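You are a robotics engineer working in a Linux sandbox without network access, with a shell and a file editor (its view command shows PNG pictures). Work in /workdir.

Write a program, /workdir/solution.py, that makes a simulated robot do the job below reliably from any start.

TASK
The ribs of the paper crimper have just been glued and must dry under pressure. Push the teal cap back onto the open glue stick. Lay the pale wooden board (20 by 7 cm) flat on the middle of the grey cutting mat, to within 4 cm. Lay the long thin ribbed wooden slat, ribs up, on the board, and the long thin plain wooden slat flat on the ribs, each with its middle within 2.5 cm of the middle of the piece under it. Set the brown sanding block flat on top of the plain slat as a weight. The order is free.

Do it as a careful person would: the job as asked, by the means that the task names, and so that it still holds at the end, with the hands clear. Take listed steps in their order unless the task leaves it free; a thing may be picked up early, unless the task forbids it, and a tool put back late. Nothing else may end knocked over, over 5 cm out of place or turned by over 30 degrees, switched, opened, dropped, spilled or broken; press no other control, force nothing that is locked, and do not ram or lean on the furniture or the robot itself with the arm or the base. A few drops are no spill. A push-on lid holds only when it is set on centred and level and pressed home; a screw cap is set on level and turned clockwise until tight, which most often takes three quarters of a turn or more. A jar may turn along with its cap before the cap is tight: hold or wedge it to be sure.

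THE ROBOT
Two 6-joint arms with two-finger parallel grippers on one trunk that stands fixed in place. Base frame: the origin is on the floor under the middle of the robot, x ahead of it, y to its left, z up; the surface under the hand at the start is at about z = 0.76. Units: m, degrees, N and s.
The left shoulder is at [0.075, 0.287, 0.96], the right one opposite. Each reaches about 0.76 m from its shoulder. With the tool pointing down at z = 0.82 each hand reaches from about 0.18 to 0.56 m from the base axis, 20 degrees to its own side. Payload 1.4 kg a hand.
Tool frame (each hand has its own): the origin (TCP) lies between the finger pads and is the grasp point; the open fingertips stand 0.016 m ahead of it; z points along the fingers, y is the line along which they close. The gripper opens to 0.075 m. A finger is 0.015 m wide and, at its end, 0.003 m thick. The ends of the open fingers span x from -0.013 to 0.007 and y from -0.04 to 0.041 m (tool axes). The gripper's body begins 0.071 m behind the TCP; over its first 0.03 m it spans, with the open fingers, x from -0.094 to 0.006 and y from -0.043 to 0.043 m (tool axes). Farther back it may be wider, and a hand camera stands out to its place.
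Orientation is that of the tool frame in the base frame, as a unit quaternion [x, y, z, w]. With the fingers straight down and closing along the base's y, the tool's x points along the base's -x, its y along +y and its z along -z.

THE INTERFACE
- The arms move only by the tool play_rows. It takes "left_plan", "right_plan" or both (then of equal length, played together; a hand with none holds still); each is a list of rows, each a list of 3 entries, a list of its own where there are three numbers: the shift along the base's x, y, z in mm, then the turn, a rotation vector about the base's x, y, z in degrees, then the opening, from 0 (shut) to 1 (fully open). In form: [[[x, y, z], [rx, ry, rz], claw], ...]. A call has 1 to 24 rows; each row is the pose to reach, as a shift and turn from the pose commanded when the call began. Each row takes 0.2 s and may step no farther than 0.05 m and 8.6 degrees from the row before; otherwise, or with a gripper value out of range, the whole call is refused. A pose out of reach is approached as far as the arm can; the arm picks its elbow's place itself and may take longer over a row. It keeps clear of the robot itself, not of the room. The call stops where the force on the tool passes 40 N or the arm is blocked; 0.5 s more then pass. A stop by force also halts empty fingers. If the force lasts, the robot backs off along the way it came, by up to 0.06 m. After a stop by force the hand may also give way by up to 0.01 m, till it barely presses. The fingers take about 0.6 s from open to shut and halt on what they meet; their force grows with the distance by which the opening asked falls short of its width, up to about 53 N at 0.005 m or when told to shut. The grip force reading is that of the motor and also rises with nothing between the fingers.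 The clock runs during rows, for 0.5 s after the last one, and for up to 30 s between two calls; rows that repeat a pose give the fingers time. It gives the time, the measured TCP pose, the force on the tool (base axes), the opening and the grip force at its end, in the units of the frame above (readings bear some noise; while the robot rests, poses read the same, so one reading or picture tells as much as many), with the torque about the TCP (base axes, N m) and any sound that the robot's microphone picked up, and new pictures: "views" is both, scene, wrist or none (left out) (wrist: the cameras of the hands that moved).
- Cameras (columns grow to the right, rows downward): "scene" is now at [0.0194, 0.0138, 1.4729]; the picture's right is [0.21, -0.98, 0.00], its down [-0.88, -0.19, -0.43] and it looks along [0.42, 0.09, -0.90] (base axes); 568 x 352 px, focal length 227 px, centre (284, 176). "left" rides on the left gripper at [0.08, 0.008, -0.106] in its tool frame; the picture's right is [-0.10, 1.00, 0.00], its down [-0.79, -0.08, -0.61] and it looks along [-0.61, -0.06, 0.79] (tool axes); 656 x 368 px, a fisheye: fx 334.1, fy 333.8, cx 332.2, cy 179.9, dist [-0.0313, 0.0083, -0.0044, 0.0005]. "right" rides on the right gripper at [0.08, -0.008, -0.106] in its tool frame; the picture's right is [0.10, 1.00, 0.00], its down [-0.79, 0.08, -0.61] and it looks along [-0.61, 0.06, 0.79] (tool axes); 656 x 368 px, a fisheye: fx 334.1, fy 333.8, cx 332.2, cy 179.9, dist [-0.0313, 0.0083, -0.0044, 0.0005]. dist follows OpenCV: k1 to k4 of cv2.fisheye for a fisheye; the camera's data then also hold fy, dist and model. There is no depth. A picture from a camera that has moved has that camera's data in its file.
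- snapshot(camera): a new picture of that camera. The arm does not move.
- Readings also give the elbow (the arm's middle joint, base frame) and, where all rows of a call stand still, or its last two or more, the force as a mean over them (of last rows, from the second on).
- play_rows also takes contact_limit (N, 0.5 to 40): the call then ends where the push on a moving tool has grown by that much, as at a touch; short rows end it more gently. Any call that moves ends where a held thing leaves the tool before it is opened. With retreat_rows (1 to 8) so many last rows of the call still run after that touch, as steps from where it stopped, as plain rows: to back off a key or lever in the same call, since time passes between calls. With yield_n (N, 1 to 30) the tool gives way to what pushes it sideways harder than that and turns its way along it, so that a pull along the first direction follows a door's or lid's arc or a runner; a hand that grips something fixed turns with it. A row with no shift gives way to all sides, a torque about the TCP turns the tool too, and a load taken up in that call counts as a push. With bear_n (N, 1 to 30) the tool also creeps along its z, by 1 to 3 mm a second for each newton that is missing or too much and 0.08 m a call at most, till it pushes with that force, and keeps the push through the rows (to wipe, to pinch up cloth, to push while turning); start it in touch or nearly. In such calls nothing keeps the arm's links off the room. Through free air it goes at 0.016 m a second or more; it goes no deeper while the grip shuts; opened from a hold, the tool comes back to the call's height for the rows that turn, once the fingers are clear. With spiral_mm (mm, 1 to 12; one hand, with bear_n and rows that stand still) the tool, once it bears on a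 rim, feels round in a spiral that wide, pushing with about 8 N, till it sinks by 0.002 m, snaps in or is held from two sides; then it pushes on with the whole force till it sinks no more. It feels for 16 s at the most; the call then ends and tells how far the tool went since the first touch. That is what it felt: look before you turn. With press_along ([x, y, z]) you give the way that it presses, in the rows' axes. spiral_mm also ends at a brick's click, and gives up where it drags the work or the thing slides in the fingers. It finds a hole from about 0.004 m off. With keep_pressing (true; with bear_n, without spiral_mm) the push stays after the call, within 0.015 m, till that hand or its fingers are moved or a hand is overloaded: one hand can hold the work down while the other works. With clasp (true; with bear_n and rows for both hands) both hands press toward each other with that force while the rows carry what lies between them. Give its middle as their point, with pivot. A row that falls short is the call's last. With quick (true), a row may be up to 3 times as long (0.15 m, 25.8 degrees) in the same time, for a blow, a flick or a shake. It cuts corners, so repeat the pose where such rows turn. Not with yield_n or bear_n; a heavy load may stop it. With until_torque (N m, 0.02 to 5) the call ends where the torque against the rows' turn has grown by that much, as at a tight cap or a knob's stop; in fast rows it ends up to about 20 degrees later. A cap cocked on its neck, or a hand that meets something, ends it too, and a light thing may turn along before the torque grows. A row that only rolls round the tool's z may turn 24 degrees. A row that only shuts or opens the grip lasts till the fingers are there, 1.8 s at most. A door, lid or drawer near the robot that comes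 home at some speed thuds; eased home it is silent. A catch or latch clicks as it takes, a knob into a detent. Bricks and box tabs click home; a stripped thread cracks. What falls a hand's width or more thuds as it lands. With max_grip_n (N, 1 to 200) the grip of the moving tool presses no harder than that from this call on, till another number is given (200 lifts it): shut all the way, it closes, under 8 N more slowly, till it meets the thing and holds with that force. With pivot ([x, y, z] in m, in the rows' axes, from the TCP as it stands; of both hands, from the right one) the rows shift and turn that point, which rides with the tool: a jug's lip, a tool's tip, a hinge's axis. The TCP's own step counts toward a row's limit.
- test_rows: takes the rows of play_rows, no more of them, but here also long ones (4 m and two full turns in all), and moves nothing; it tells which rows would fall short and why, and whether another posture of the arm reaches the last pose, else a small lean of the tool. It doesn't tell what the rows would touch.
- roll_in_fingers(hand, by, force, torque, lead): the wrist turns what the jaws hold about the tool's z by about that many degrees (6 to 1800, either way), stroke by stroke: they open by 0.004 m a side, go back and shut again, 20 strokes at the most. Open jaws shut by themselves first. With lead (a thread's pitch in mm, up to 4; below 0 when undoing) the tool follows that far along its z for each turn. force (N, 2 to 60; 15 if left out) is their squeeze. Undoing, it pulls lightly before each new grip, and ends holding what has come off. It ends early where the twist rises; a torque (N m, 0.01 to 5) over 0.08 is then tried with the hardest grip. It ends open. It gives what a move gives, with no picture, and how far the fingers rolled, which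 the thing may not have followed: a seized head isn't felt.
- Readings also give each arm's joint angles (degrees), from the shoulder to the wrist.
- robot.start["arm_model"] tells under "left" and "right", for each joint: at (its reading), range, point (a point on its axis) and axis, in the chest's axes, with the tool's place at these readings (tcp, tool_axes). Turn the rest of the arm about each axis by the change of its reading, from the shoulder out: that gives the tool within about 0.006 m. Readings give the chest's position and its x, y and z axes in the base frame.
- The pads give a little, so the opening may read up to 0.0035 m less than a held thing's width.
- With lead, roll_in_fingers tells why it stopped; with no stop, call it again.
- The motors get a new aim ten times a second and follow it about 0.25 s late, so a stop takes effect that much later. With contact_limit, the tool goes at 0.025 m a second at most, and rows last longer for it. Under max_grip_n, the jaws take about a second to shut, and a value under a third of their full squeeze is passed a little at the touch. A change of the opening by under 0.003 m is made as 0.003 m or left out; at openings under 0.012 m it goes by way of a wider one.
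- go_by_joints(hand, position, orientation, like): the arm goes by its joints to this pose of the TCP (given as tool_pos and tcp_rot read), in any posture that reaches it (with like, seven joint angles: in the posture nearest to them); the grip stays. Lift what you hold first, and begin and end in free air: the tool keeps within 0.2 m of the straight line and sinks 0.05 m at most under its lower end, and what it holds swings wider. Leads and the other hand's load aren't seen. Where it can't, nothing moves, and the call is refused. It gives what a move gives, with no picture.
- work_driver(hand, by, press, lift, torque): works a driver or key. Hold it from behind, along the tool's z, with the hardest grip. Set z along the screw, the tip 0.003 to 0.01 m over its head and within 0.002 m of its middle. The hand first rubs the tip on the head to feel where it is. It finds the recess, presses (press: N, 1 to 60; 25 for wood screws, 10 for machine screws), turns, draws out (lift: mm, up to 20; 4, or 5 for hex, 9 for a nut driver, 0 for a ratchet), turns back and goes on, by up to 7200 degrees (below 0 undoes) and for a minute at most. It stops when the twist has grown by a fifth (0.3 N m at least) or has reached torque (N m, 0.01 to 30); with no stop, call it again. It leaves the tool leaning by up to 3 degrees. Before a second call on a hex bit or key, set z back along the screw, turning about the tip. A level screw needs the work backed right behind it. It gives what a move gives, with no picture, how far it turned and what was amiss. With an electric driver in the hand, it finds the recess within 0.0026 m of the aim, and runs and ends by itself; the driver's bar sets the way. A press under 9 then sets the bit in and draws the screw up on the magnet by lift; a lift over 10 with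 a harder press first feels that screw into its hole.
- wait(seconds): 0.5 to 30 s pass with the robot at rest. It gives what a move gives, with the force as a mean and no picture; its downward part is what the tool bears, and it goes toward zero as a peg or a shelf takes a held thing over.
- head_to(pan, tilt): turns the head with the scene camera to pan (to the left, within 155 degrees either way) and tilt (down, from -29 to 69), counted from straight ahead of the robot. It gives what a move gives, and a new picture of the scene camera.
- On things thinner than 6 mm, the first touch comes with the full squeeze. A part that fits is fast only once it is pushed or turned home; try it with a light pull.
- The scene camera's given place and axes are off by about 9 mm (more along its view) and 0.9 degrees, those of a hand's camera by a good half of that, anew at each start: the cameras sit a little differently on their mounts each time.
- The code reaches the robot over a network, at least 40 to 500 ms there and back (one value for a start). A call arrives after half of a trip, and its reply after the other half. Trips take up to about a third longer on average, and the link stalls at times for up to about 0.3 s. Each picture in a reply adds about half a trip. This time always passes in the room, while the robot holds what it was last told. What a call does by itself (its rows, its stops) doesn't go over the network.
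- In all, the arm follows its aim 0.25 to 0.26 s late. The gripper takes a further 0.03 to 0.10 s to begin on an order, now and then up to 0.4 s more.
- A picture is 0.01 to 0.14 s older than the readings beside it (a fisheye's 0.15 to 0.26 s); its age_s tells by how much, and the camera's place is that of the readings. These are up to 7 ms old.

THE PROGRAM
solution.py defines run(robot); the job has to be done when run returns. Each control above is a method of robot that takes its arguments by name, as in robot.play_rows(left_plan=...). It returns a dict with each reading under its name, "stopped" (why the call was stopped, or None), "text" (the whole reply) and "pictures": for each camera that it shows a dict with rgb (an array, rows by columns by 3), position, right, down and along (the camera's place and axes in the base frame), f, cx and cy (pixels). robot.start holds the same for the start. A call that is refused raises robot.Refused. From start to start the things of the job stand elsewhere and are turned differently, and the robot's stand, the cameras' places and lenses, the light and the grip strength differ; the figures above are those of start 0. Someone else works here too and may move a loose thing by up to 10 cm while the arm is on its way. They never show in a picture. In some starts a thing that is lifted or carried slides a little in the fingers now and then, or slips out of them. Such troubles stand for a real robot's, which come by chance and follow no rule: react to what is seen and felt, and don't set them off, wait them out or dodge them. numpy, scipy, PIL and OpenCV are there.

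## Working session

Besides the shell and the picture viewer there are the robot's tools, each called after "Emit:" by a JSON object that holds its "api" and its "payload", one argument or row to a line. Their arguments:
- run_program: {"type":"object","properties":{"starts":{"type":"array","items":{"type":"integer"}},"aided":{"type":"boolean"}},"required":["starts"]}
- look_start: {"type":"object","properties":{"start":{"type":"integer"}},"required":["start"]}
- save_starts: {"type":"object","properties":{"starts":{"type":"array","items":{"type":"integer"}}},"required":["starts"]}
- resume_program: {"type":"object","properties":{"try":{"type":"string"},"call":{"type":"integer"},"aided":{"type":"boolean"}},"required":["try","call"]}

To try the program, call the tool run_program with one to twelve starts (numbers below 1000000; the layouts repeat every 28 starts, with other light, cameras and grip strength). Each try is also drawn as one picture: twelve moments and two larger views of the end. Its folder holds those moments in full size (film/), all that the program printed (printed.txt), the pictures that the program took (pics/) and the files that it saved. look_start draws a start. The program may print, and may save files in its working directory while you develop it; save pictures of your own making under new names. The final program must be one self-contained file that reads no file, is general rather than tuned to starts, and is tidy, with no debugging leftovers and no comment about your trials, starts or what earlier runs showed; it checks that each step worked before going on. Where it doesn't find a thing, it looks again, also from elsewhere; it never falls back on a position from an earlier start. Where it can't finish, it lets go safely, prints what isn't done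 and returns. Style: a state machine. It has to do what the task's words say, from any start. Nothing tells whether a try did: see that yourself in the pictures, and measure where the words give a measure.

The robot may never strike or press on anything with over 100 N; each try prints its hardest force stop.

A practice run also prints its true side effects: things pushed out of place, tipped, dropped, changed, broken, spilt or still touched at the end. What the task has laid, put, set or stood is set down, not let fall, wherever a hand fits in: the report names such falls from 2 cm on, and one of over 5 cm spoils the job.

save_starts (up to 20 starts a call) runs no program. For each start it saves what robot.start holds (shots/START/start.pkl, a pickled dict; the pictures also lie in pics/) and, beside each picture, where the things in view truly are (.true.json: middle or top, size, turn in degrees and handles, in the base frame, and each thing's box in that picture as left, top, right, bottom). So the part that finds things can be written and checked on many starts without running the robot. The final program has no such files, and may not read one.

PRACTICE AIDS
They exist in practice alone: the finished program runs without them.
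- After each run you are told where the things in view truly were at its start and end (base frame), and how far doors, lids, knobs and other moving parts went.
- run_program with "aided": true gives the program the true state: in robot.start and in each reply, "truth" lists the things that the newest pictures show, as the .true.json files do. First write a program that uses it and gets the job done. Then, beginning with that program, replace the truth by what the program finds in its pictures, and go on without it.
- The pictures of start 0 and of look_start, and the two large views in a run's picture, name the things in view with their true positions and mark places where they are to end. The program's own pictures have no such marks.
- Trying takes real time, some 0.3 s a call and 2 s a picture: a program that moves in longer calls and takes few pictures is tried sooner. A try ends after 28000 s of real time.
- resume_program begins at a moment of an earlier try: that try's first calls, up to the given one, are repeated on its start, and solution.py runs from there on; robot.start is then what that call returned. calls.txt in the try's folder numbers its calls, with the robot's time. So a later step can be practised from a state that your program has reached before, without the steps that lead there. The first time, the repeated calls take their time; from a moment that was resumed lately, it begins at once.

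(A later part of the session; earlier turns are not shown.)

Emit:
{"api": "run_program", "payload": {
  "starts": [55,56,57,58,59,60,62,63,64,66,67,68],
  "aided": true
}}

```text
start 55: the program ran to its end; ended at 696 s after 293 calls; force stops 0; side effects: none; picture: runs/022_start55/film.png
truly, at the start (base frame, m): glue stick middle [0.349, 0.006, 0.806], turned 163.0 degrees; scrap board middle [0.479, -0.122, 0.768], turned 72.0 degrees; cutting mat top [0.482, -0.017, 0.762], turned -45.0 degrees; three-rib crimper slat middle [0.743, -0.203, 0.762], turned 45.0 degrees; spare slat middle [0.283, 0.192, 0.762], turned 45.0 degrees; sanding block middle [0.462, 0.075, 0.777], turned -67.0 degrees; glue stick cap middle [0.297, -0.057, 0.774], turned -45.0 degrees; cutting mat middle [0.482, -0.017, 0.761], turned -45.0 degrees; ballpoint pen middle [0.665, -0.406, 0.768], turned -144.0 degrees
truly, at the end (base frame, m): glue stick middle [0.349, 0.006, 0.806], turned 163.0 degrees; scrap board middle [0.482, -0.016, 0.768], turned 110.0 degrees; cutting mat top [0.482, -0.017, 0.762], turned -45.0 degrees; three-rib crimper slat middle [0.48, -0.015, 0.776], turned 111.0 degrees; spare slat middle [0.479, -0.018, 0.78], turned 110.0 degrees; sanding block middle [0.478, -0.016, 0.797], turned -70.0 degrees; glue stick cap middle [0.349, 0.006, 0.844], turned -135.0 degrees
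truly, parts that move: pen button slides from 0 (shut) to 5 (open) mm: -0 at the start, -0 to -0 on the way, -0 at the end; spring clamp arm turns from 0 (shut) to 36 (open) degrees: -0 at the start, -0 to -0 on the way, -0 at the end; spring clamp arm turns from 0 (shut) to 36 (open) degrees: -0 at the start, -0 to -0 on the way, -0 at the end; spring clamp arm turns from 0 (shut) to 36 (open) degrees: -0 at the start, -0 to -0 on the way, -0 at the end
Done: the cap is on, and the board, both slats and the block are stacked on the mat.

start 56: the program ran to its end; ended at 575 s after 243 calls; force stops 0; side effects: none; picture: runs/022_start56/film.png
truly, at the start (base frame, m): glue stick middle [0.377, -0.049, 0.806], turned -26.0 degrees; scrap board middle [0.427, -0.136, 0.768], turned -153.0 degrees; cutting mat top [0.446, 0.019, 0.762], turned -45.0 degrees; three-rib crimper slat middle [0.612, -0.061, 0.762], turned 45.0 degrees; spare slat middle [0.358, 0.261, 0.762], turned 45.0 degrees; sanding block middle [0.443, 0.122, 0.777], turned 43.0 degrees; glue stick cap middle [0.262, -0.021, 0.774], turned -45.0 degrees; cutting mat middle [0.446, 0.019, 0.761], turned -45.0 degrees
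truly, at the end (base frame, m): glue stick middle [0.377, -0.049, 0.806], turned -26.0 degrees; scrap board middle [0.456, 0.029, 0.768], turned 160.0 degrees; three-rib crimper slat middle [0.458, 0.029, 0.776], turned -20.0 degrees; spare slat middle [0.459, 0.027, 0.78], turned -20.0 degrees; sanding block middle [0.456, 0.029, 0.797], turned -20.0 degrees; glue stick cap middle [0.377, -0.049, 0.844], turned 0.0 degrees
truly, parts that move: spring clamp arm turns from 0 (shut) to 36 (open) degrees: -0 at the start, -0 to -0 on the way, -0 at the end; pen button slides from 0 (shut) to 5 (open) mm: -0 at the start, -0 to -0 on the way, -0 at the end; spring clamp arm turns from 0 (shut) to 36 (open) degrees: -0 at the start, -0 to -0 on the way, -0 at the end; spring clamp arm turns from 0 (shut) to 36 (open) degrees: -0 at the start, -0 to -0 on the way, -0 at the end
Done: the cap is on, and the board, both slats and the block are stacked on the mat.

start 57: the program ran to its end; ended at 469 s after 214 calls; force stops 0; side effects: none; picture: runs/022_start57/film.png
truly, at the start (base frame, m): glue stick middle [0.392, 0.072, 0.806], turned -90.0 degrees; scrap board middle [0.482, -0.166, 0.768], turned 35.0 degrees; cutting mat top [0.517, 0.019, 0.762], turned -45.0 degrees; three-rib crimper slat middle [0.731, -0.16, 0.762], turned 45.0 degrees; spare slat middle [0.385, 0.142, 0.762], turned 45.0 degrees; sanding block middle [0.598, 0.078, 0.777], turned 16.0 degrees; glue stick cap middle [0.332, -0.021, 0.774], turned -45.0 degrees; cutting mat middle [0.517, 0.019, 0.761], turned -45.0 degrees
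truly, at the end (base frame, m): glue stick middle [0.391, 0.072, 0.806], turned -90.0 degrees; scrap board middle [0.5, 0.021, 0.768], turned 100.0 degrees; three-rib crimper slat middle [0.502, 0.024, 0.776], turned 100.0 degrees; spare slat middle [0.504, 0.023, 0.78], turned -80.0 degrees; sanding block middle [0.503, 0.024, 0.797], turned -80.0 degrees; glue stick cap middle [0.391, 0.072, 0.844], turned -45.0 degrees
truly, parts that move: pen button slides from 0 (shut) to 5 (open) mm: -0 at the start, -0 to -0 on the way, -0 at the end; spring clamp arm turns from 0 (shut) to 36 (open) degrees: -0 at the start, -0 to -0 on the way, -0 at the end; spring clamp arm turns from 0 (shut) to 36 (open) degrees: -0 at the start, -0 to -0 on the way, -0 at the end; spring clamp arm turns from 0 (shut) to 36 (open) degrees: -0 at the start, -0 to -0 on the way, -0 at the end
Done: the cap is on, and the board, both slats and the block are stacked on the mat.

start 58: the program ran to its end; ended at 454 s after 202 calls; force stops 0; side effects: none; picture: runs/022_start58/film.png
truly, at the start (base frame, m): glue stick middle [0.283, -0.107, 0.806], turned 60.0 degrees; scrap board middle [0.457, -0.165, 0.768], turned 50.0 degrees; cutting mat top [0.482, -0.017, 0.762], turned -45.0 degrees; three-rib crimper slat middle [0.583, -0.164, 0.762], turned 45.0 degrees; spare slat middle [0.32, 0.089, 0.762], turned 45.0 degrees; sanding block middle [0.477, 0.091, 0.777], turned -21.0 degrees; glue stick cap middle [0.297, -0.056, 0.774], turned -45.0 degrees; cutting mat middle [0.482, -0.017, 0.761], turned -45.0 degrees
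truly, at the end (base frame, m): glue stick middle [0.286, -0.11, 0.806], turned 60.0 degrees; scrap board middle [0.483, -0.019, 0.768], turned 0.0 degrees; cutting mat top [0.483, -0.018, 0.762], turned -45.0 degrees; three-rib crimper slat middle [0.484, -0.018, 0.776], turned 0.0 degrees; spare slat middle [0.483, -0.017, 0.78], turned 0.0 degrees; sanding block middle [0.48, -0.017, 0.797], turned 0.0 degrees; glue stick cap middle [0.286, -0.11, 0.844], turned -60.0 degrees
truly, parts that move: pen button slides from 0 (shut) to 5 (open) mm: -0 at the start, -0 to -0 on the way, -0 at the end; spring clamp arm turns from 0 (shut) to 36 (open) degrees: -0 at the start, -0 to -0 on the way, -0 at the end; spring clamp arm turns from 0 (shut) to 36 (open) degrees: -0 at the start, -0 to -0 on the way, -0 at the end; spring clamp arm turns from 0 (shut) to 36 (open) degrees: -0 at the start, -0 to -0 on the way, -0 at the end
Done: the cap is on, and the board, both slats and the block are stacked on the mat.

start 59: the program ran to its end; ended at 592 s after 247 calls; force stops 0; side effects: none; picture: runs/022_start59/film.png
truly, at the start (base frame, m): glue stick middle [0.513, 0.105, 0.806], turned -107.0 degrees; scrap board middle [0.488, -0.066, 0.768], turned 58.0 degrees; cutting mat top [0.517, 0.019, 0.762], turned -45.0 degrees; three-rib crimper slat middle [0.616, -0.278, 0.762], turned 45.0 degrees; spare slat middle [0.379, 0.205, 0.762], turned 45.0 degrees; sanding block middle [0.598, 0.209, 0.777], turned 81.0 degrees; glue stick cap middle [0.332, -0.021, 0.774], turned -45.0 degrees; cutting mat middle [0.517, 0.019, 0.761], turned -45.0 degrees
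truly, at the end (base frame, m): glue stick middle [0.513, 0.105, 0.806], turned -107.0 degrees; scrap board middle [0.516, 0.005, 0.768], turned 11.0 degrees; three-rib crimper slat middle [0.515, 0.005, 0.776], turned 11.0 degrees; spare slat middle [0.518, 0.004, 0.78], turned 10.0 degrees; sanding block middle [0.517, 0.005, 0.797], turned -170.0 degrees
truly, parts that move: pen button slides from 0 (shut) to 5 (open) mm: -0 at the start, -0 to -0 on the way, -0 at the end; spring clamp arm turns from 0 (shut) to 36 (open) degrees: -0 at the start, -0 to -0 on the way, -0 at the end; spring clamp arm turns from 0 (shut) to 36 (open) degrees: -0 at the start, -0 to -0 on the way, -0 at the end; spring clamp arm turns from 0 (shut) to 36 (open) degrees: -0 at the start, -0 to -0 on the way, -0 at the end
Done: the cap is on, and the board, both slats and the block are stacked on the mat.

start 60: the program ran to its end; ended at 521 s after 221 calls; force stops 0; side effects: none; picture: runs/022_start60/film.png
truly, at the start (base frame, m): glue stick middle [0.544, 0.087, 0.806], turned 154.0 degrees; scrap board middle [0.45, -0.146, 0.768], turned -33.0 degrees; cutting mat top [0.517, 0.019, 0.762], turned -45.0 degrees; three-rib crimper slat middle [0.601, -0.196, 0.762], turned 45.0 degrees; spare slat middle [0.346, 0.202, 0.762], turned 45.0 degrees; sanding block middle [0.486, 0.155, 0.777], turned -164.0 degrees; glue stick cap middle [0.332, -0.021, 0.774], turned -45.0 degrees; cutting mat middle [0.517, 0.019, 0.761], turned -45.0 degrees
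truly, at the end (base frame, m): glue stick middle [0.544, 0.087, 0.806], turned 154.0 degrees; scrap board middle [0.506, 0.007, 0.768], turned 10.0 degrees; three-rib crimper slat middle [0.507, 0.008, 0.776], turned 10.0 degrees; spare slat middle [0.514, 0.007, 0.78], turned 10.0 degrees; sanding block middle [0.511, 0.01, 0.797], turned -170.0 degrees
truly, parts that move: pen button slides from 0 (shut) to 5 (open) mm: -0 at the start, -0 to -0 on the way, -0 at the end; spring clamp arm turns from 0 (shut) to 36 (open) degrees: -0 at the start, -0 to -0 on the way, -0 at the end; spring clamp arm turns from 0 (shut) to 36 (open) degrees: -0 at the start, -0 to -0 on the way, -0 at the end; spring clamp arm turns from 0 (shut) to 36 (open) degrees: -0 at the start, -0 to -0 on the way, -0 at the end
Done: the cap is on, and the board, both slats and the block are stacked on the mat.

start 62: the program ran to its end; ended at 723 s after 298 calls; force stops 0; side effects: none; picture: runs/022_start62/film.png
truly, at the start (base frame, m): glue stick middle [0.316, -0.077, 0.806], turned -98.0 degrees; scrap board middle [0.46, -0.237, 0.768], turned -107.0 degrees; cutting mat top [0.482, -0.087, 0.762], turned -45.0 degrees; three-rib crimper slat middle [0.577, -0.325, 0.762], turned 45.0 degrees; spare slat middle [0.369, 0.075, 0.762], turned 45.0 degrees; sanding block middle [0.564, -0.044, 0.777], turned 40.0 degrees; glue stick cap middle [0.297, -0.127, 0.774], turned -45.0 degrees; cutting mat middle [0.482, -0.087, 0.761], turned -45.0 degrees
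truly, at the end (base frame, m): glue stick middle [0.318, -0.077, 0.806], turned -97.0 degrees; scrap board middle [0.47, -0.097, 0.768], turned -50.0 degrees; cutting mat top [0.481, -0.087, 0.762], turned -45.0 degrees; three-rib crimper slat middle [0.471, -0.098, 0.776], turned -50.0 degrees; spare slat middle [0.472, -0.099, 0.78], turned 130.0 degrees; sanding block middle [0.473, -0.097, 0.797], turned -49.0 degrees; glue stick cap middle [0.318, -0.077, 0.844], turned -87.0 degrees; cutting mat middle [0.481, -0.087, 0.761], turned -45.0 degrees
truly, parts that move: pen button slides from 0 (shut) to 5 (open) mm: -0 at the start, -0 to -0 on the way, -0 at the end; spring clamp arm turns from 0 (shut) to 36 (open) degrees: -0 at the start, -0 to -0 on the way, -0 at the end; spring clamp arm turns from 0 (shut) to 36 (open) degrees: -0 at the start, -0 to -0 on the way, -0 at the end; spring clamp arm turns from 0 (shut) to 36 (open) degrees: -0 at the start, -0 to -0 on the way, -0 at the end
GRASP: the glue stick has been moved
CARRY: the right arm was stopped: stopped in row 10 (right hand): the held thing left the tool; the commanded pose is now the measured one
Done: the cap is on, and the board, both slats and the block are stacked on the mat.

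start 63: the program ran to its end; ended at 488 s after 214 calls; force stops 0; side effects: spare slat is still touched; picture: runs/022_start63/film.png
truly, at the start (base frame, m): glue stick middle [0.313, -0.06, 0.806], turned -43.0 degrees; scrap board middle [0.533, -0.096, 0.768], turned 105.0 degrees; cutting mat top [0.552, -0.017, 0.762], turned -45.0 degrees; three-rib crimper slat middle [0.677, -0.294, 0.762], turned 45.0 degrees; spare slat middle [0.346, 0.062, 0.762], turned 45.0 degrees; sanding block middle [0.6, 0.157, 0.777], turned 126.0 degrees; glue stick cap middle [0.368, -0.057, 0.774], turned -45.0 degrees; cutting mat middle [0.552, -0.017, 0.761], turned -45.0 degrees
truly, at the end (base frame, m): glue stick middle [0.313, -0.06, 0.806], turned -43.0 degrees; scrap board middle [0.541, -0.007, 0.768], turned 170.0 degrees; cutting mat top [0.552, -0.017, 0.762], turned -45.0 degrees; three-rib crimper slat middle [0.543, -0.008, 0.776], turned -10.0 degrees; spare slat middle [0.254, 0.435, 0.982], turned 30.0 degrees; sanding block middle [0.6, 0.157, 0.777], turned 126.0 degrees; glue stick cap middle [0.313, -0.06, 0.844], turned -15.0 degrees
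truly, parts that move: pen button slides from 0 (shut) to 5 (open) mm: -0 at the start, -0 to -0 on the way, -0 at the end
CARRY: the plain slat has swung in the fingers
CARRY: the plain slat has swung in the fingers
RECOVER: there is no way to carry the plain slat
RECOVER: there is no way to carry the plain slat
RECOVER: there is no way to carry the plain slat
RECOVER: there is no way to carry the plain slat
RECOVER: there is no way to carry the plain slat
RECOVER: there is no way to carry the plain slat
RECOVER: there is no way to carry the plain slat
RECOVER: there is no way to carry the plain slat
RECOVER: there is no way to carry the plain slat
RECOVER: there is no way to carry the plain slat
RECOVER: there is no way to carry the plain slat
RECOVER: there is no way to carry the plain slat
RECOVER: there is no way to carry the plain slat
Not done: the plain slat is not in its place; the sanding block is not in its place

start 64: the program ran to its end; ended at 607 s after 290 calls; force stops 0; side effects: glue stick was pushed out of place; picture: runs/022_start64/film.png
truly, at the start (base frame, m): glue stick middle [0.503, -0.003, 0.806], turned -44.0 degrees; scrap board middle [0.474, -0.114, 0.768], turned 154.0 degrees; cutting mat top [0.517, 0.019, 0.762], turned -45.0 degrees; three-rib crimper slat middle [0.68, -0.186, 0.762], turned 45.0 degrees; spare slat middle [0.312, 0.093, 0.762], turned 45.0 degrees; sanding block middle [0.574, 0.085, 0.777], turned -177.0 degrees; glue stick cap middle [0.332, -0.021, 0.774], turned -45.0 degrees; cutting mat middle [0.517, 0.019, 0.761], turned -45.0 degrees; ballpoint pen middle [0.7, -0.371, 0.768], turned -144.0 degrees
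truly, at the end (base frame, m): glue stick middle [0.595, -0.108, 0.806], turned -44.0 degrees; scrap board middle [0.516, 0.019, 0.768], turned -169.0 degrees; three-rib crimper slat middle [0.517, 0.021, 0.776], turned 10.0 degrees; spare slat middle [0.52, 0.018, 0.78], turned 10.0 degrees; sanding block middle [0.518, 0.016, 0.797], turned -170.0 degrees; glue stick cap middle [0.595, -0.108, 0.844], turned -44.0 degrees
truly, parts that move: pen button slides from 0 (shut) to 5 (open) mm: -0 at the start, -0 to -0 on the way, -0 at the end; spring clamp arm turns from 0 (shut) to 36 (open) degrees: -0 at the start, -0 to -0 on the way, -0 at the end; spring clamp arm turns from 0 (shut) to 36 (open) degrees: -0 at the start, -0 to -0 on the way, -0 at the end; spring clamp arm turns from 0 (shut) to 36 (open) degrees: -0 at the start, -0 to -0 on the way, -0 at the end
DECIDE: there is no way to move the glue stick
DECIDE: there is no way to move the glue stick
DECIDE: there is no way to move the glue stick
DECIDE: there is no way to move the glue stick
DECIDE: there is no way to move the glue stick
DECIDE: there is no way to move the glue stick
DECIDE: there is no way to move the glue stick
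DECIDE: there is no way to move the glue stick
DECIDE: there is no way to move the glue stick
DECIDE: there is no way to move the glue stick
DECIDE: there is no way to move the glue stick
DECIDE: there is no way to move the glue stick
DECIDE: there is no way to move the glue stick
DECIDE: there is no way to move the glue stick
DECIDE: there is no way to move the glue stick
Not done: the glue stick is not back in its place

start 66: the program ran to its end; ended at 497 s after 246 calls; force stops 0; side effects: none; picture: runs/022_start66/film.png
truly, at the start (base frame, m): glue stick middle [0.385, 0.021, 0.806], turned 3.0 degrees; scrap board middle [0.491, -0.086, 0.768], turned -142.0 degrees; cutting mat top [0.482, 0.054, 0.762], turned -45.0 degrees; three-rib crimper slat middle [0.692, -0.052, 0.762], turned 45.0 degrees; spare slat middle [0.314, 0.242, 0.762], turned 45.0 degrees; sanding block middle [0.566, 0.131, 0.777], turned 176.0 degrees; glue stick cap middle [0.297, 0.014, 0.774], turned -45.0 degrees; cutting mat middle [0.482, 0.054, 0.761], turned -45.0 degrees
truly, at the end (base frame, m): glue stick middle [0.386, 0.02, 0.806], turned 3.0 degrees; scrap board middle [0.48, 0.04, 0.768], turned -70.0 degrees; cutting mat top [0.482, 0.054, 0.762], turned -45.0 degrees; three-rib crimper slat middle [0.484, 0.042, 0.776], turned 110.0 degrees; spare slat middle [0.48, 0.039, 0.78], turned -70.0 degrees; sanding block middle [0.479, 0.04, 0.797], turned 110.0 degrees; glue stick cap middle [0.386, 0.02, 0.844], turned -75.0 degrees
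truly, parts that move: pen button slides from 0 (shut) to 5 (open) mm: -0 at the start, -0 to -0 on the way, -0 at the end; spring clamp arm turns from 0 (shut) to 36 (open) degrees: -0 at the start, -0 to -0 on the way, -0 at the end; spring clamp arm turns from 0 (shut) to 36 (open) degrees: -0 at the start, -0 to -0 on the way, -0 at the end; spring clamp arm turns from 0 (shut) to 36 (open) degrees: -0 at the start, -0 to -0 on the way, -0 at the end
Done: the cap is on, and the board, both slats and the block are stacked on the mat.

start 67: the program ran to its end; ended at 498 s after 214 calls; force stops 0; side effects: none; picture: runs/022_start67/film.png
truly, at the start (base frame, m): glue stick middle [0.351, -0.095, 0.806], turned -158.0 degrees; scrap board middle [0.492, -0.116, 0.768], turned 32.0 degrees; cutting mat top [0.482, -0.017, 0.762], turned -45.0 degrees; three-rib crimper slat middle [0.705, -0.091, 0.762], turned 45.0 degrees; spare slat middle [0.337, 0.185, 0.762], turned 45.0 degrees; sanding block middle [0.467, 0.074, 0.777], turned -96.0 degrees; glue stick cap middle [0.297, -0.057, 0.774], turned -45.0 degrees; cutting mat middle [0.482, -0.017, 0.761], turned -45.0 degrees
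truly, at the end (base frame, m): glue stick middle [0.351, -0.095, 0.806], turned -158.0 degrees; scrap board middle [0.463, -0.036, 0.768], turned -9.0 degrees; three-rib crimper slat middle [0.468, -0.033, 0.776], turned -9.0 degrees; spare slat middle [0.468, -0.034, 0.78], turned -9.0 degrees; sanding block middle [0.464, -0.034, 0.797], turned -9.0 degrees; glue stick cap middle [0.351, -0.095, 0.844], turned -121.0 degrees
truly, parts that move: pen button slides from 0 (shut) to 5 (open) mm: -0 at the start, -0 to -0 on the way, -0 at the end; spring clamp arm turns from 0 (shut) to 36 (open) degrees: -0 at the start, -0 to -0 on the way, -0 at the end; spring clamp arm turns from 0 (shut) to 36 (open) degrees: -0 at the start, -0 to -0 on the way, -0 at the end; spring clamp arm turns from 0 (shut) to 36 (open) degrees: -0 at the start, -0 to -0 on the way, -0 at the end
Done: the cap is on, and the board, both slats and the block are stacked on the mat.

start 68: the program ran to its end; ended at 536 s after 257 calls; force stops 0; side effects: none; picture: runs/022_start68/film.png
truly, at the start (base frame, m): glue stick middle [0.45, 0.127, 0.806], turned -83.0 degrees; scrap board middle [0.424, -0.134, 0.768], turned 144.0 degrees; cutting mat top [0.482, -0.017, 0.762], turned -45.0 degrees; three-rib crimper slat middle [0.681, -0.135, 0.762], turned 45.0 degrees; spare slat middle [0.348, 0.249, 0.762], turned 45.0 degrees; sanding block middle [0.498, 0.024, 0.777], turned -73.0 degrees; glue stick cap middle [0.297, -0.056, 0.774], turned -45.0 degrees; cutting mat middle [0.482, -0.017, 0.761], turned -45.0 degrees; finished prop bag middle [0.637, 0.495, 0.783]
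truly, at the end (base frame, m): glue stick middle [0.45, 0.128, 0.806], turned -83.0 degrees; scrap board middle [0.48, -0.017, 0.768], turned 150.0 degrees; cutting mat top [0.482, -0.017, 0.762], turned -45.0 degrees; three-rib crimper slat middle [0.481, -0.016, 0.776], turned -30.0 degrees; spare slat middle [0.481, -0.017, 0.78], turned -30.0 degrees; sanding block middle [0.479, -0.017, 0.797], turned -30.0 degrees; glue stick cap middle [0.45, 0.128, 0.844], turned -30.0 degrees
truly, parts that move: pen button slides from 0 (shut) to 5 (open) mm: -0 at the start, -0 to -0 on the way, -0 at the end; spring clamp arm turns from 0 (shut) to 36 (open) degrees: -0 at the start, -0 to -0 on the way, -0 at the end; spring clamp arm turns from 0 (shut) to 36 (open) degrees: -0 at the start, -0 to -0 on the way, -0 at the end; spring clamp arm turns from 0 (shut) to 36 (open) degrees: -0 at the start, -0 to -0 on the way, -0 at the end
Done: the cap is on, and the board, both slats and the block are stacked on the mat.
```

```bash
cd /workdir; ls; ls runs | tail -30; wc -l src/*; cat /tmp/upd1.txt | tail -30
```

```text
__pycache__
dev
ik.py
kin.py
mk_dev.sh
mk_final.sh
mk_truth.sh
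mont.py
old
pics
runs
shots
solution.py
src
start0
summ.py
020_start42
020_start43
020_start44
020_start45
020_start46
020_start47
020_start48
020_start49
021_start41
021_start50
021_start51
021_start52
021_start53
021_start54
021_start55
021_start61
021_start65
021_start69
022_start55
022_start56
022_start57
022_start58
022_start59
022_start60
022_start62
022_start63
022_start64
022_start66
022_start67
022_start68
  137 src/a_geometry.py
  213 src/b_camera.py
  115 src/c_0things.py
  109 src/c_mat.py
  186 src/d_arm.py
  400 src/e_planning.py
  101 src/f_motion.py
  181 src/g_0finding.py
  196 src/g_sight.py
  330 src/h_job.py
 1968 total
020_start34 49 
020_start38 48 
020_start39 49 
020_start41 110 58l ribbed doubted(right); 99l ribbed fixed; 100l ribbed fixed; 109s ribbed fixed
020_start42 54 
020_start43 51 14r board fixed
020_start44 56 
020_start45 51 
020_start46 67 29r board fixed
020_start47 64 35r board fixed; 35r ribbed fixed
020_start48 48 
020_start49 58 
021_start41 61 29r ribbed fixed
021_start50 49 
021_start51 56 18r board fixed
021_start52 54 27r board fixed; 27r ribbed fixed
021_start53 58 
```

```bash
cd /workdir; cat src/h_job.py
```

```text
# ---------------------------------------------------------------- the job

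MOST_SETBACKS = 14
MOST_DECISIONS = 60


class State(Enum):
    SURVEY = auto()
    SEARCH = auto()
    DECIDE = auto()
    APPROACH = auto()
    GRASP = auto()
    CARRY = auto()
    PRESS_CAP = auto()
    SET_DOWN = auto()
    RELEASE = auto()
    RECOVER = auto()
    CONFIRM = auto()
    GIVE_UP = auto()
    DONE = auto()


class Job:
    """The state machine. Each state is the method of its name and gives the next state."""

    def __init__(self, robot):
        self.robot = robot
        self.arms = [Arm(name, robot.start) for name in ("left", "right")]
        self.driver = Driver(robot, self.arms)
        self.sight = Sight(self.driver)
        self.transfer = self.first_grasp = self.layout = self.stick_home = self.stick_left_at = None
        self.planned_on = {}
        self.setbacks = self.decisions = 0

    def run(self):
        state = State.SURVEY
        while state is not State.DONE:
            try:
                state = getattr(self, state.name.lower())()
            except (Trouble, self.robot.Refused) as trouble:
                print(f"{state.name}: {trouble}")
                self.setbacks += 1
                state = State.RECOVER if self.setbacks <= MOST_SETBACKS else State.GIVE_UP

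    # ---- states

    def survey(self):
        for arm in self.arms:
            self.park(arm)
        self.sight.survey()
        return State.SEARCH

    def search(self):
        """Looks with the hands till both arms are calibrated and all things are found."""
        last_seen = [self.scene[name].pose.p for name in self.sight.missing() if name in self.scene]
        for point in last_seen + lookouts(self.sight.mat):
            arm = self.arms[int(point[1] < self.sight.mat.p[1])]
            if self.sight.missing() or not arm.calibrated:
                self.look_at(arm, point, bearing(point - arm.base))
        if self.sight.missing():
            raise Trouble("not found: " + ", ".join(self.sight.missing()))
        if not all(arm.calibrated for arm in self.arms):
            raise Trouble("a hand's camera does not make out the mat")
        return State.DECIDE

    def decide(self):
        self.decisions += 1
        if self.decisions > MOST_DECISIONS:
            return State.GIVE_UP
        if self.sight.missing():
            return State.SURVEY
        self.watch_stick()
        if not self.left_to_do():
            return State.CONFIRM
        self.transfer = self.next_transfer()
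        self.planned_on = dict(self.scene)
        return State.APPROACH

    def approach(self):
        arm, thing = self.transfer.arm, self.transfer.thing
        tool = thing.pose @ self.transfer.grasp
        self.park(self.other(arm))
        self.look_at(arm, (thing.pose.p + tool.p) / 2, tool_angles(tool.R)[0])
        if self.disturbed():
            return State.DECIDE
        self.driver.grip(arm, thing.opening)
        self.travel(arm, self.pick_pose().shifted(HOVER * Z))
        self.sight.look(arm)
        return State.DECIDE if self.disturbed() else State.GRASP

    def grasp(self):
        arm, thing = self.transfer.arm, self.scene[self.transfer.thing.name]
        tool = self.pick_pose()
        self.driver.reach(arm, tool.shifted(0.01 * Z), CAREFUL)
        if thing.tips_at == 0 and thing.bottom < MAT_TOP + BOARD.height + 0.001:
            over = self.driver.touch_down(arm, tool, 0.012)
            thing = thing.at(thing.pose.shifted(over * Z))
        else:
            self.driver.reach(arm, tool, SLOW)
            over = arm.pose.p[2] - tool.p[2]
        if over > 0.004:
            raise Trouble(f"the fingers were held up over the {thing.name}")
        self.driver.grip(arm, 0, thing.squeeze)
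        self.first_grasp = seated_grasp(thing, arm.pose, self.transfer.grasp)
        self.transfer = replace(self.transfer, thing=thing, grasp=self.first_grasp)
        self.check_hold()
        self.driver.line(arm, arm.pose.shifted(0.015 * Z), 2 * SLOW)
        shift = drawing_out(self.transfer, self.scene.values())
        if shift.any():
            self.driver.line(arm, arm.pose.shifted(shift), 2 * SLOW)
            self.transfer = replace(self.transfer, thing=thing.at(thing.pose.shifted(shift)))
        self.look_in_hand()
        return State.CARRY

    def carry(self):
        arm, thing, grasp = self.transfer.arm, self.transfer.thing, self.transfer.grasp
        lift = (TIP - SEAT + 0.028) if thing.name == CAP.name else CARRY_GAP
        for leg in legs(arm.pose, self.way_to(self.place_pose().shifted(lift * Z)), thing):
            if displacement(thing.at(grasp.inverse()), thing.at(self.transfer.grasp.inverse())) > 0.008:
                return State.CARRY
            self.driver.follow(arm, leg, CAREFUL)
            self.look_in_hand()
        return State.PRESS_CAP if thing.name == CAP.name else State.SET_DOWN

    def press_cap(self):
        arm = self.transfer.arm
        for height in (TIP + 0.022, TIP + 0.009):
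            self.driver.reach(arm, self.cap_at(height, 0, CAP_TILT), SLOW)
            self.look_in_hand()
        self.driver.heard = ""
        self.driver.reach(arm, self.cap_at(NECK + 0.005, 0, CAP_TILT), SLOW)
        for step in ((NECK - 0.002, -0.003, CAP_TILT), (NECK - 0.005, -0.001, CAP_TILT / 2), (SEAT + 0.004, 0, 0)):
            goal = self.cap_at(*step)
            self.driver.line(arm, goal, SLOW)
            if arm.pose.p[2] - goal.p[2] > 0.007 and "snap" not in self.driver.heard:
                raise Trouble("the cap does not go over the glue stick's neck")
        self.driver.touch_down(arm, self.cap_at(SEAT + 0.002, 0, 0), 0.014)
        for _ in range(11):
            if "snap" in self.driver.heard:
                self.sight.note_capped()
                return State.RELEASE
            self.driver.press(arm, goal, 2.5)
        raise Trouble("the cap did not snap home")

    def set_down(self):
        arm, thing, target = self.transfer.arm, self.transfer.thing, self.transfer.target
        self.driver.line(arm, self.place_pose().shifted(0.01 * Z), 2 * SLOW)
        self.look_in_hand()
        if self.driver.touch_down(arm, self.place_pose(), 0.03) > 0.025:
            raise Trouble(f"the {thing.name} was held up over its place")
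        self.sight.note_placed(thing.at(target))
        self.stick_left_at = self.scene[STICK.name].pose.p
        return State.RELEASE

    def release(self):
        arm, thing = self.transfer.arm, self.transfer.thing
        self.let_go(arm, thing.opening)
        self.sight.look(arm)
        self.look_at(arm, self.transfer.target.p, tool_angles(arm.pose.R)[0])
        return State.DECIDE

    def recover(self):
        self.free_hand()
        self.layout = None
        return State.SURVEY

    def confirm(self):
        for arm in self.arms:
            self.park(arm)
        self.sight.survey()
        if self.sight.missing() or self.left_to_do():
            return State.SEARCH
        print("Done: the cap is on, and the board, both slats and the block are stacked on the mat.")
        return State.DONE

    def give_up(self):
        for step in (self.free_hand, *(partial(self.park, arm) for arm in self.arms)):
            with suppress(Trouble, self.robot.Refused):
                step()
        print("Not done: " + ("; ".join(self.left_to_do()) or "the last check"))
        return State.DONE

    # ---- deciding

    @property
    def scene(self):
        return self.sight.scene

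    def left_to_do(self):
        steps = [f"the {thing.name} is not in its place" for thing in STACK[stacked(self.scene, self.sight.mat):]]
        if not self.sight.capped:
            steps.insert(0, "the cap is not on the glue stick")
        if self.stick_home is not None and norm(self.scene[STICK.name].pose.p - self.stick_home) > 0.045:
            steps.append("the glue stick is not back in its place")
        return steps

    def watch_stick(self):
        """The glue stick belongs where it stood, or where someone else has put it."""
        place = self.scene[STICK.name].pose.p
        if self.stick_home is None or norm(place - self.stick_left_at) > 0.02:
            self.stick_home, self.layout = place, None
        self.stick_left_at = place

    def next_transfer(self):
        mat, things = self.sight.mat, list(self.scene.values())
        stick = self.scene[STICK.name]
        if not self.sight.capped:
            return self.chosen(CAP, capping_transfers(self.arms, self.scene[CAP.name], stick, things))
        level = stacked(self.scene, mat)
        if level == len(STACK):
            return self.chosen(STICK, homing_transfers(self.arms, stick, self.stick_home, things))
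        if self.layout is None:
            self.layout = plan_layout(self.arms, mat, self.scene, level, self.stick_home)
        board, standing = self.layout
        if apart(standing.pose, stick.pose) > 0.008:
            return self.chosen(STICK, Picks(self.arms, stick, things).to(standing.pose, things))
        if level and apart(board, self.scene[BOARD.name].pose) < 0.008:
            board = self.scene[BOARD.name].pose
        else:
            level = 0
        thing = self.scene[STACK[level].name]
        for later in (self.scene[later.name] for later in STACK[:level:-1]):
            if lane(board).gap_to(later) < 0 or (later.bottom > thing.bottom + 0.002 and later.gap_to(thing) < 0):
                return self.chosen(later, parking_transfers(self.arms, mat, later, things, board))
        target = board if level == 0 else place_on(self.scene, level)
        transfer = easiest(Picks(self.arms, thing, things).to(target, things), things, mat)
        return transfer or self.chosen(thing, parking_transfers(self.arms, mat, thing, things, board))

    def chosen(self, thing, transfers):
        transfer = easiest(transfers, self.scene.values(), self.sight.mat)
        if transfer is None:
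            raise Trouble(f"there is no way to move the {thing.name}")
        return transfer

    def moved(self):
        """The things that are not where they were when the transfer was planned, as they lay then."""
        return [thing for name, thing in self.planned_on.items()
                if name in self.sight.missing() or displacement(thing, self.scene[name]) > 0.012]

    def disturbed(self):
        if self.moved():
            self.layout = None
        return bool(self.moved())

    # ---- doing

    def pick_pose(self):
        return self.scene[self.transfer.thing.name].pose @ self.transfer.grasp

    def place_pose(self):
        return self.transfer.target @ self.transfer.grasp

    def other(self, arm):
        return self.arms[arm is self.arms[0]]

    def cap_at(self, height, ahead, tilt):
        """The tool's pose that holds the cap's rim at this height on the glue stick."""
        rim = Pose(self.scene[STICK.name].pose.p + height * Z, self.transfer.target.R)
        tool = rim @ tipped_cap(self.transfer.grasp, tilt) @ self.transfer.grasp
        return tool.shifted(ahead * heading(tool_angles(tool.R)[0]))

    def way_to(self, goal):
        way, cost = carrying_route(self.transfer, self.transfer.arm.pose, goal, self.scene.values(), self.sight.mat)
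        if cost == np.inf:
            raise Trouble(f"there is no way to carry the {self.transfer.thing.name}")
        return way

    def travel(self, arm, goal):
        """Moves an empty hand; while things are missing, it keeps over them if it can."""
        floors = [MAT_TOP + KINDS[name].height + 0.015 for name in self.sight.missing()]
        for floor in (max([MAT_TOP + CARRY_GAP] + floors), MAT_TOP + CARRY_GAP):
            way, cost = route(arm, arm.pose, goal, Body.of_hand(arm.opening), self.scene.values(), floor, self.sight.mat)
            if cost < np.inf:
                return self.driver.follow(arm, way.then(goal), FAST)
        raise Trouble(f"the {arm.name} hand finds no way")

    def park(self, arm):
        if norm(arm.pose.p - PARKED[arm.name].p) > 0.04:
            self.travel(arm, PARKED[arm.name])

    def look_at(self, arm, point, yaw):
        """Looks at the point from above, if the arm gets there."""
        pose = viewpoint(arm, point, yaw)
        if pose is not None:
            self.park(self.other(arm))
            self.travel(arm, pose)
            if arm.claw < 1:
                self.driver.grip(arm, FULL_OPENING)
            self.sight.look(arm)

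    def check_hold(self):
        thing, opening = self.transfer.thing, self.transfer.arm.opening
        if not -0.005 < opening - thing.width < 0.006:
            raise Trouble(f"the {thing.name} is not held: the fingers are {1000 * opening:.0f} mm apart")

    def look_in_hand(self):
        self.check_hold()
        grasp = self.sight.look_in_hand(self.transfer.arm, self.transfer.thing, self.transfer.grasp)
        self.transfer = replace(self.transfer, grasp=grasp)
        placed = self.transfer.thing.at(self.transfer.target)
        if abs(swing(placed, grasp, self.first_grasp)) > MOST_SWING:
            raise Trouble(f"the {placed.name} has swung in the fingers")
        for thing in self.moved():
            if thing.name != placed.name and min(placed.gap_to(thing), placed.gap_to(self.scene[thing.name])) < 0.01:
                raise Trouble(f"the {thing.name} has been moved")

    def free_hand(self):
        """Puts a held thing back where it was taken from, or opens a hand that has lost it."""
        if self.first_grasp is None:
            return
        arm, thing = self.transfer.arm, self.transfer.thing
        self.driver.relax(arm)
        if arm.opening < 0.004:
            self.sight.note_lost(thing.at(arm.pose @ self.transfer.grasp.inverse()))
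        else:
            origin = thing.pose @ unswung(thing, self.transfer.grasp, self.first_grasp)
            if apart(arm.pose, origin) > 0.01:
                self.driver.follow(arm, self.way_to(origin.shifted(CARRY_GAP * Z)), CAREFUL)
            self.driver.touch_down(arm, origin, 0.03)
        self.let_go(arm, min(max(thing.opening, arm.opening + 0.015), FULL_OPENING))

    def let_go(self, arm, opening):
        self.driver.relax(arm)
        self.driver.grip(arm, opening)
        self.first_grasp = None
        self.driver.line(arm, arm.pose.shifted(HOVER * Z), 2 * SLOW)


def run(robot):
    Job(robot).run()
```

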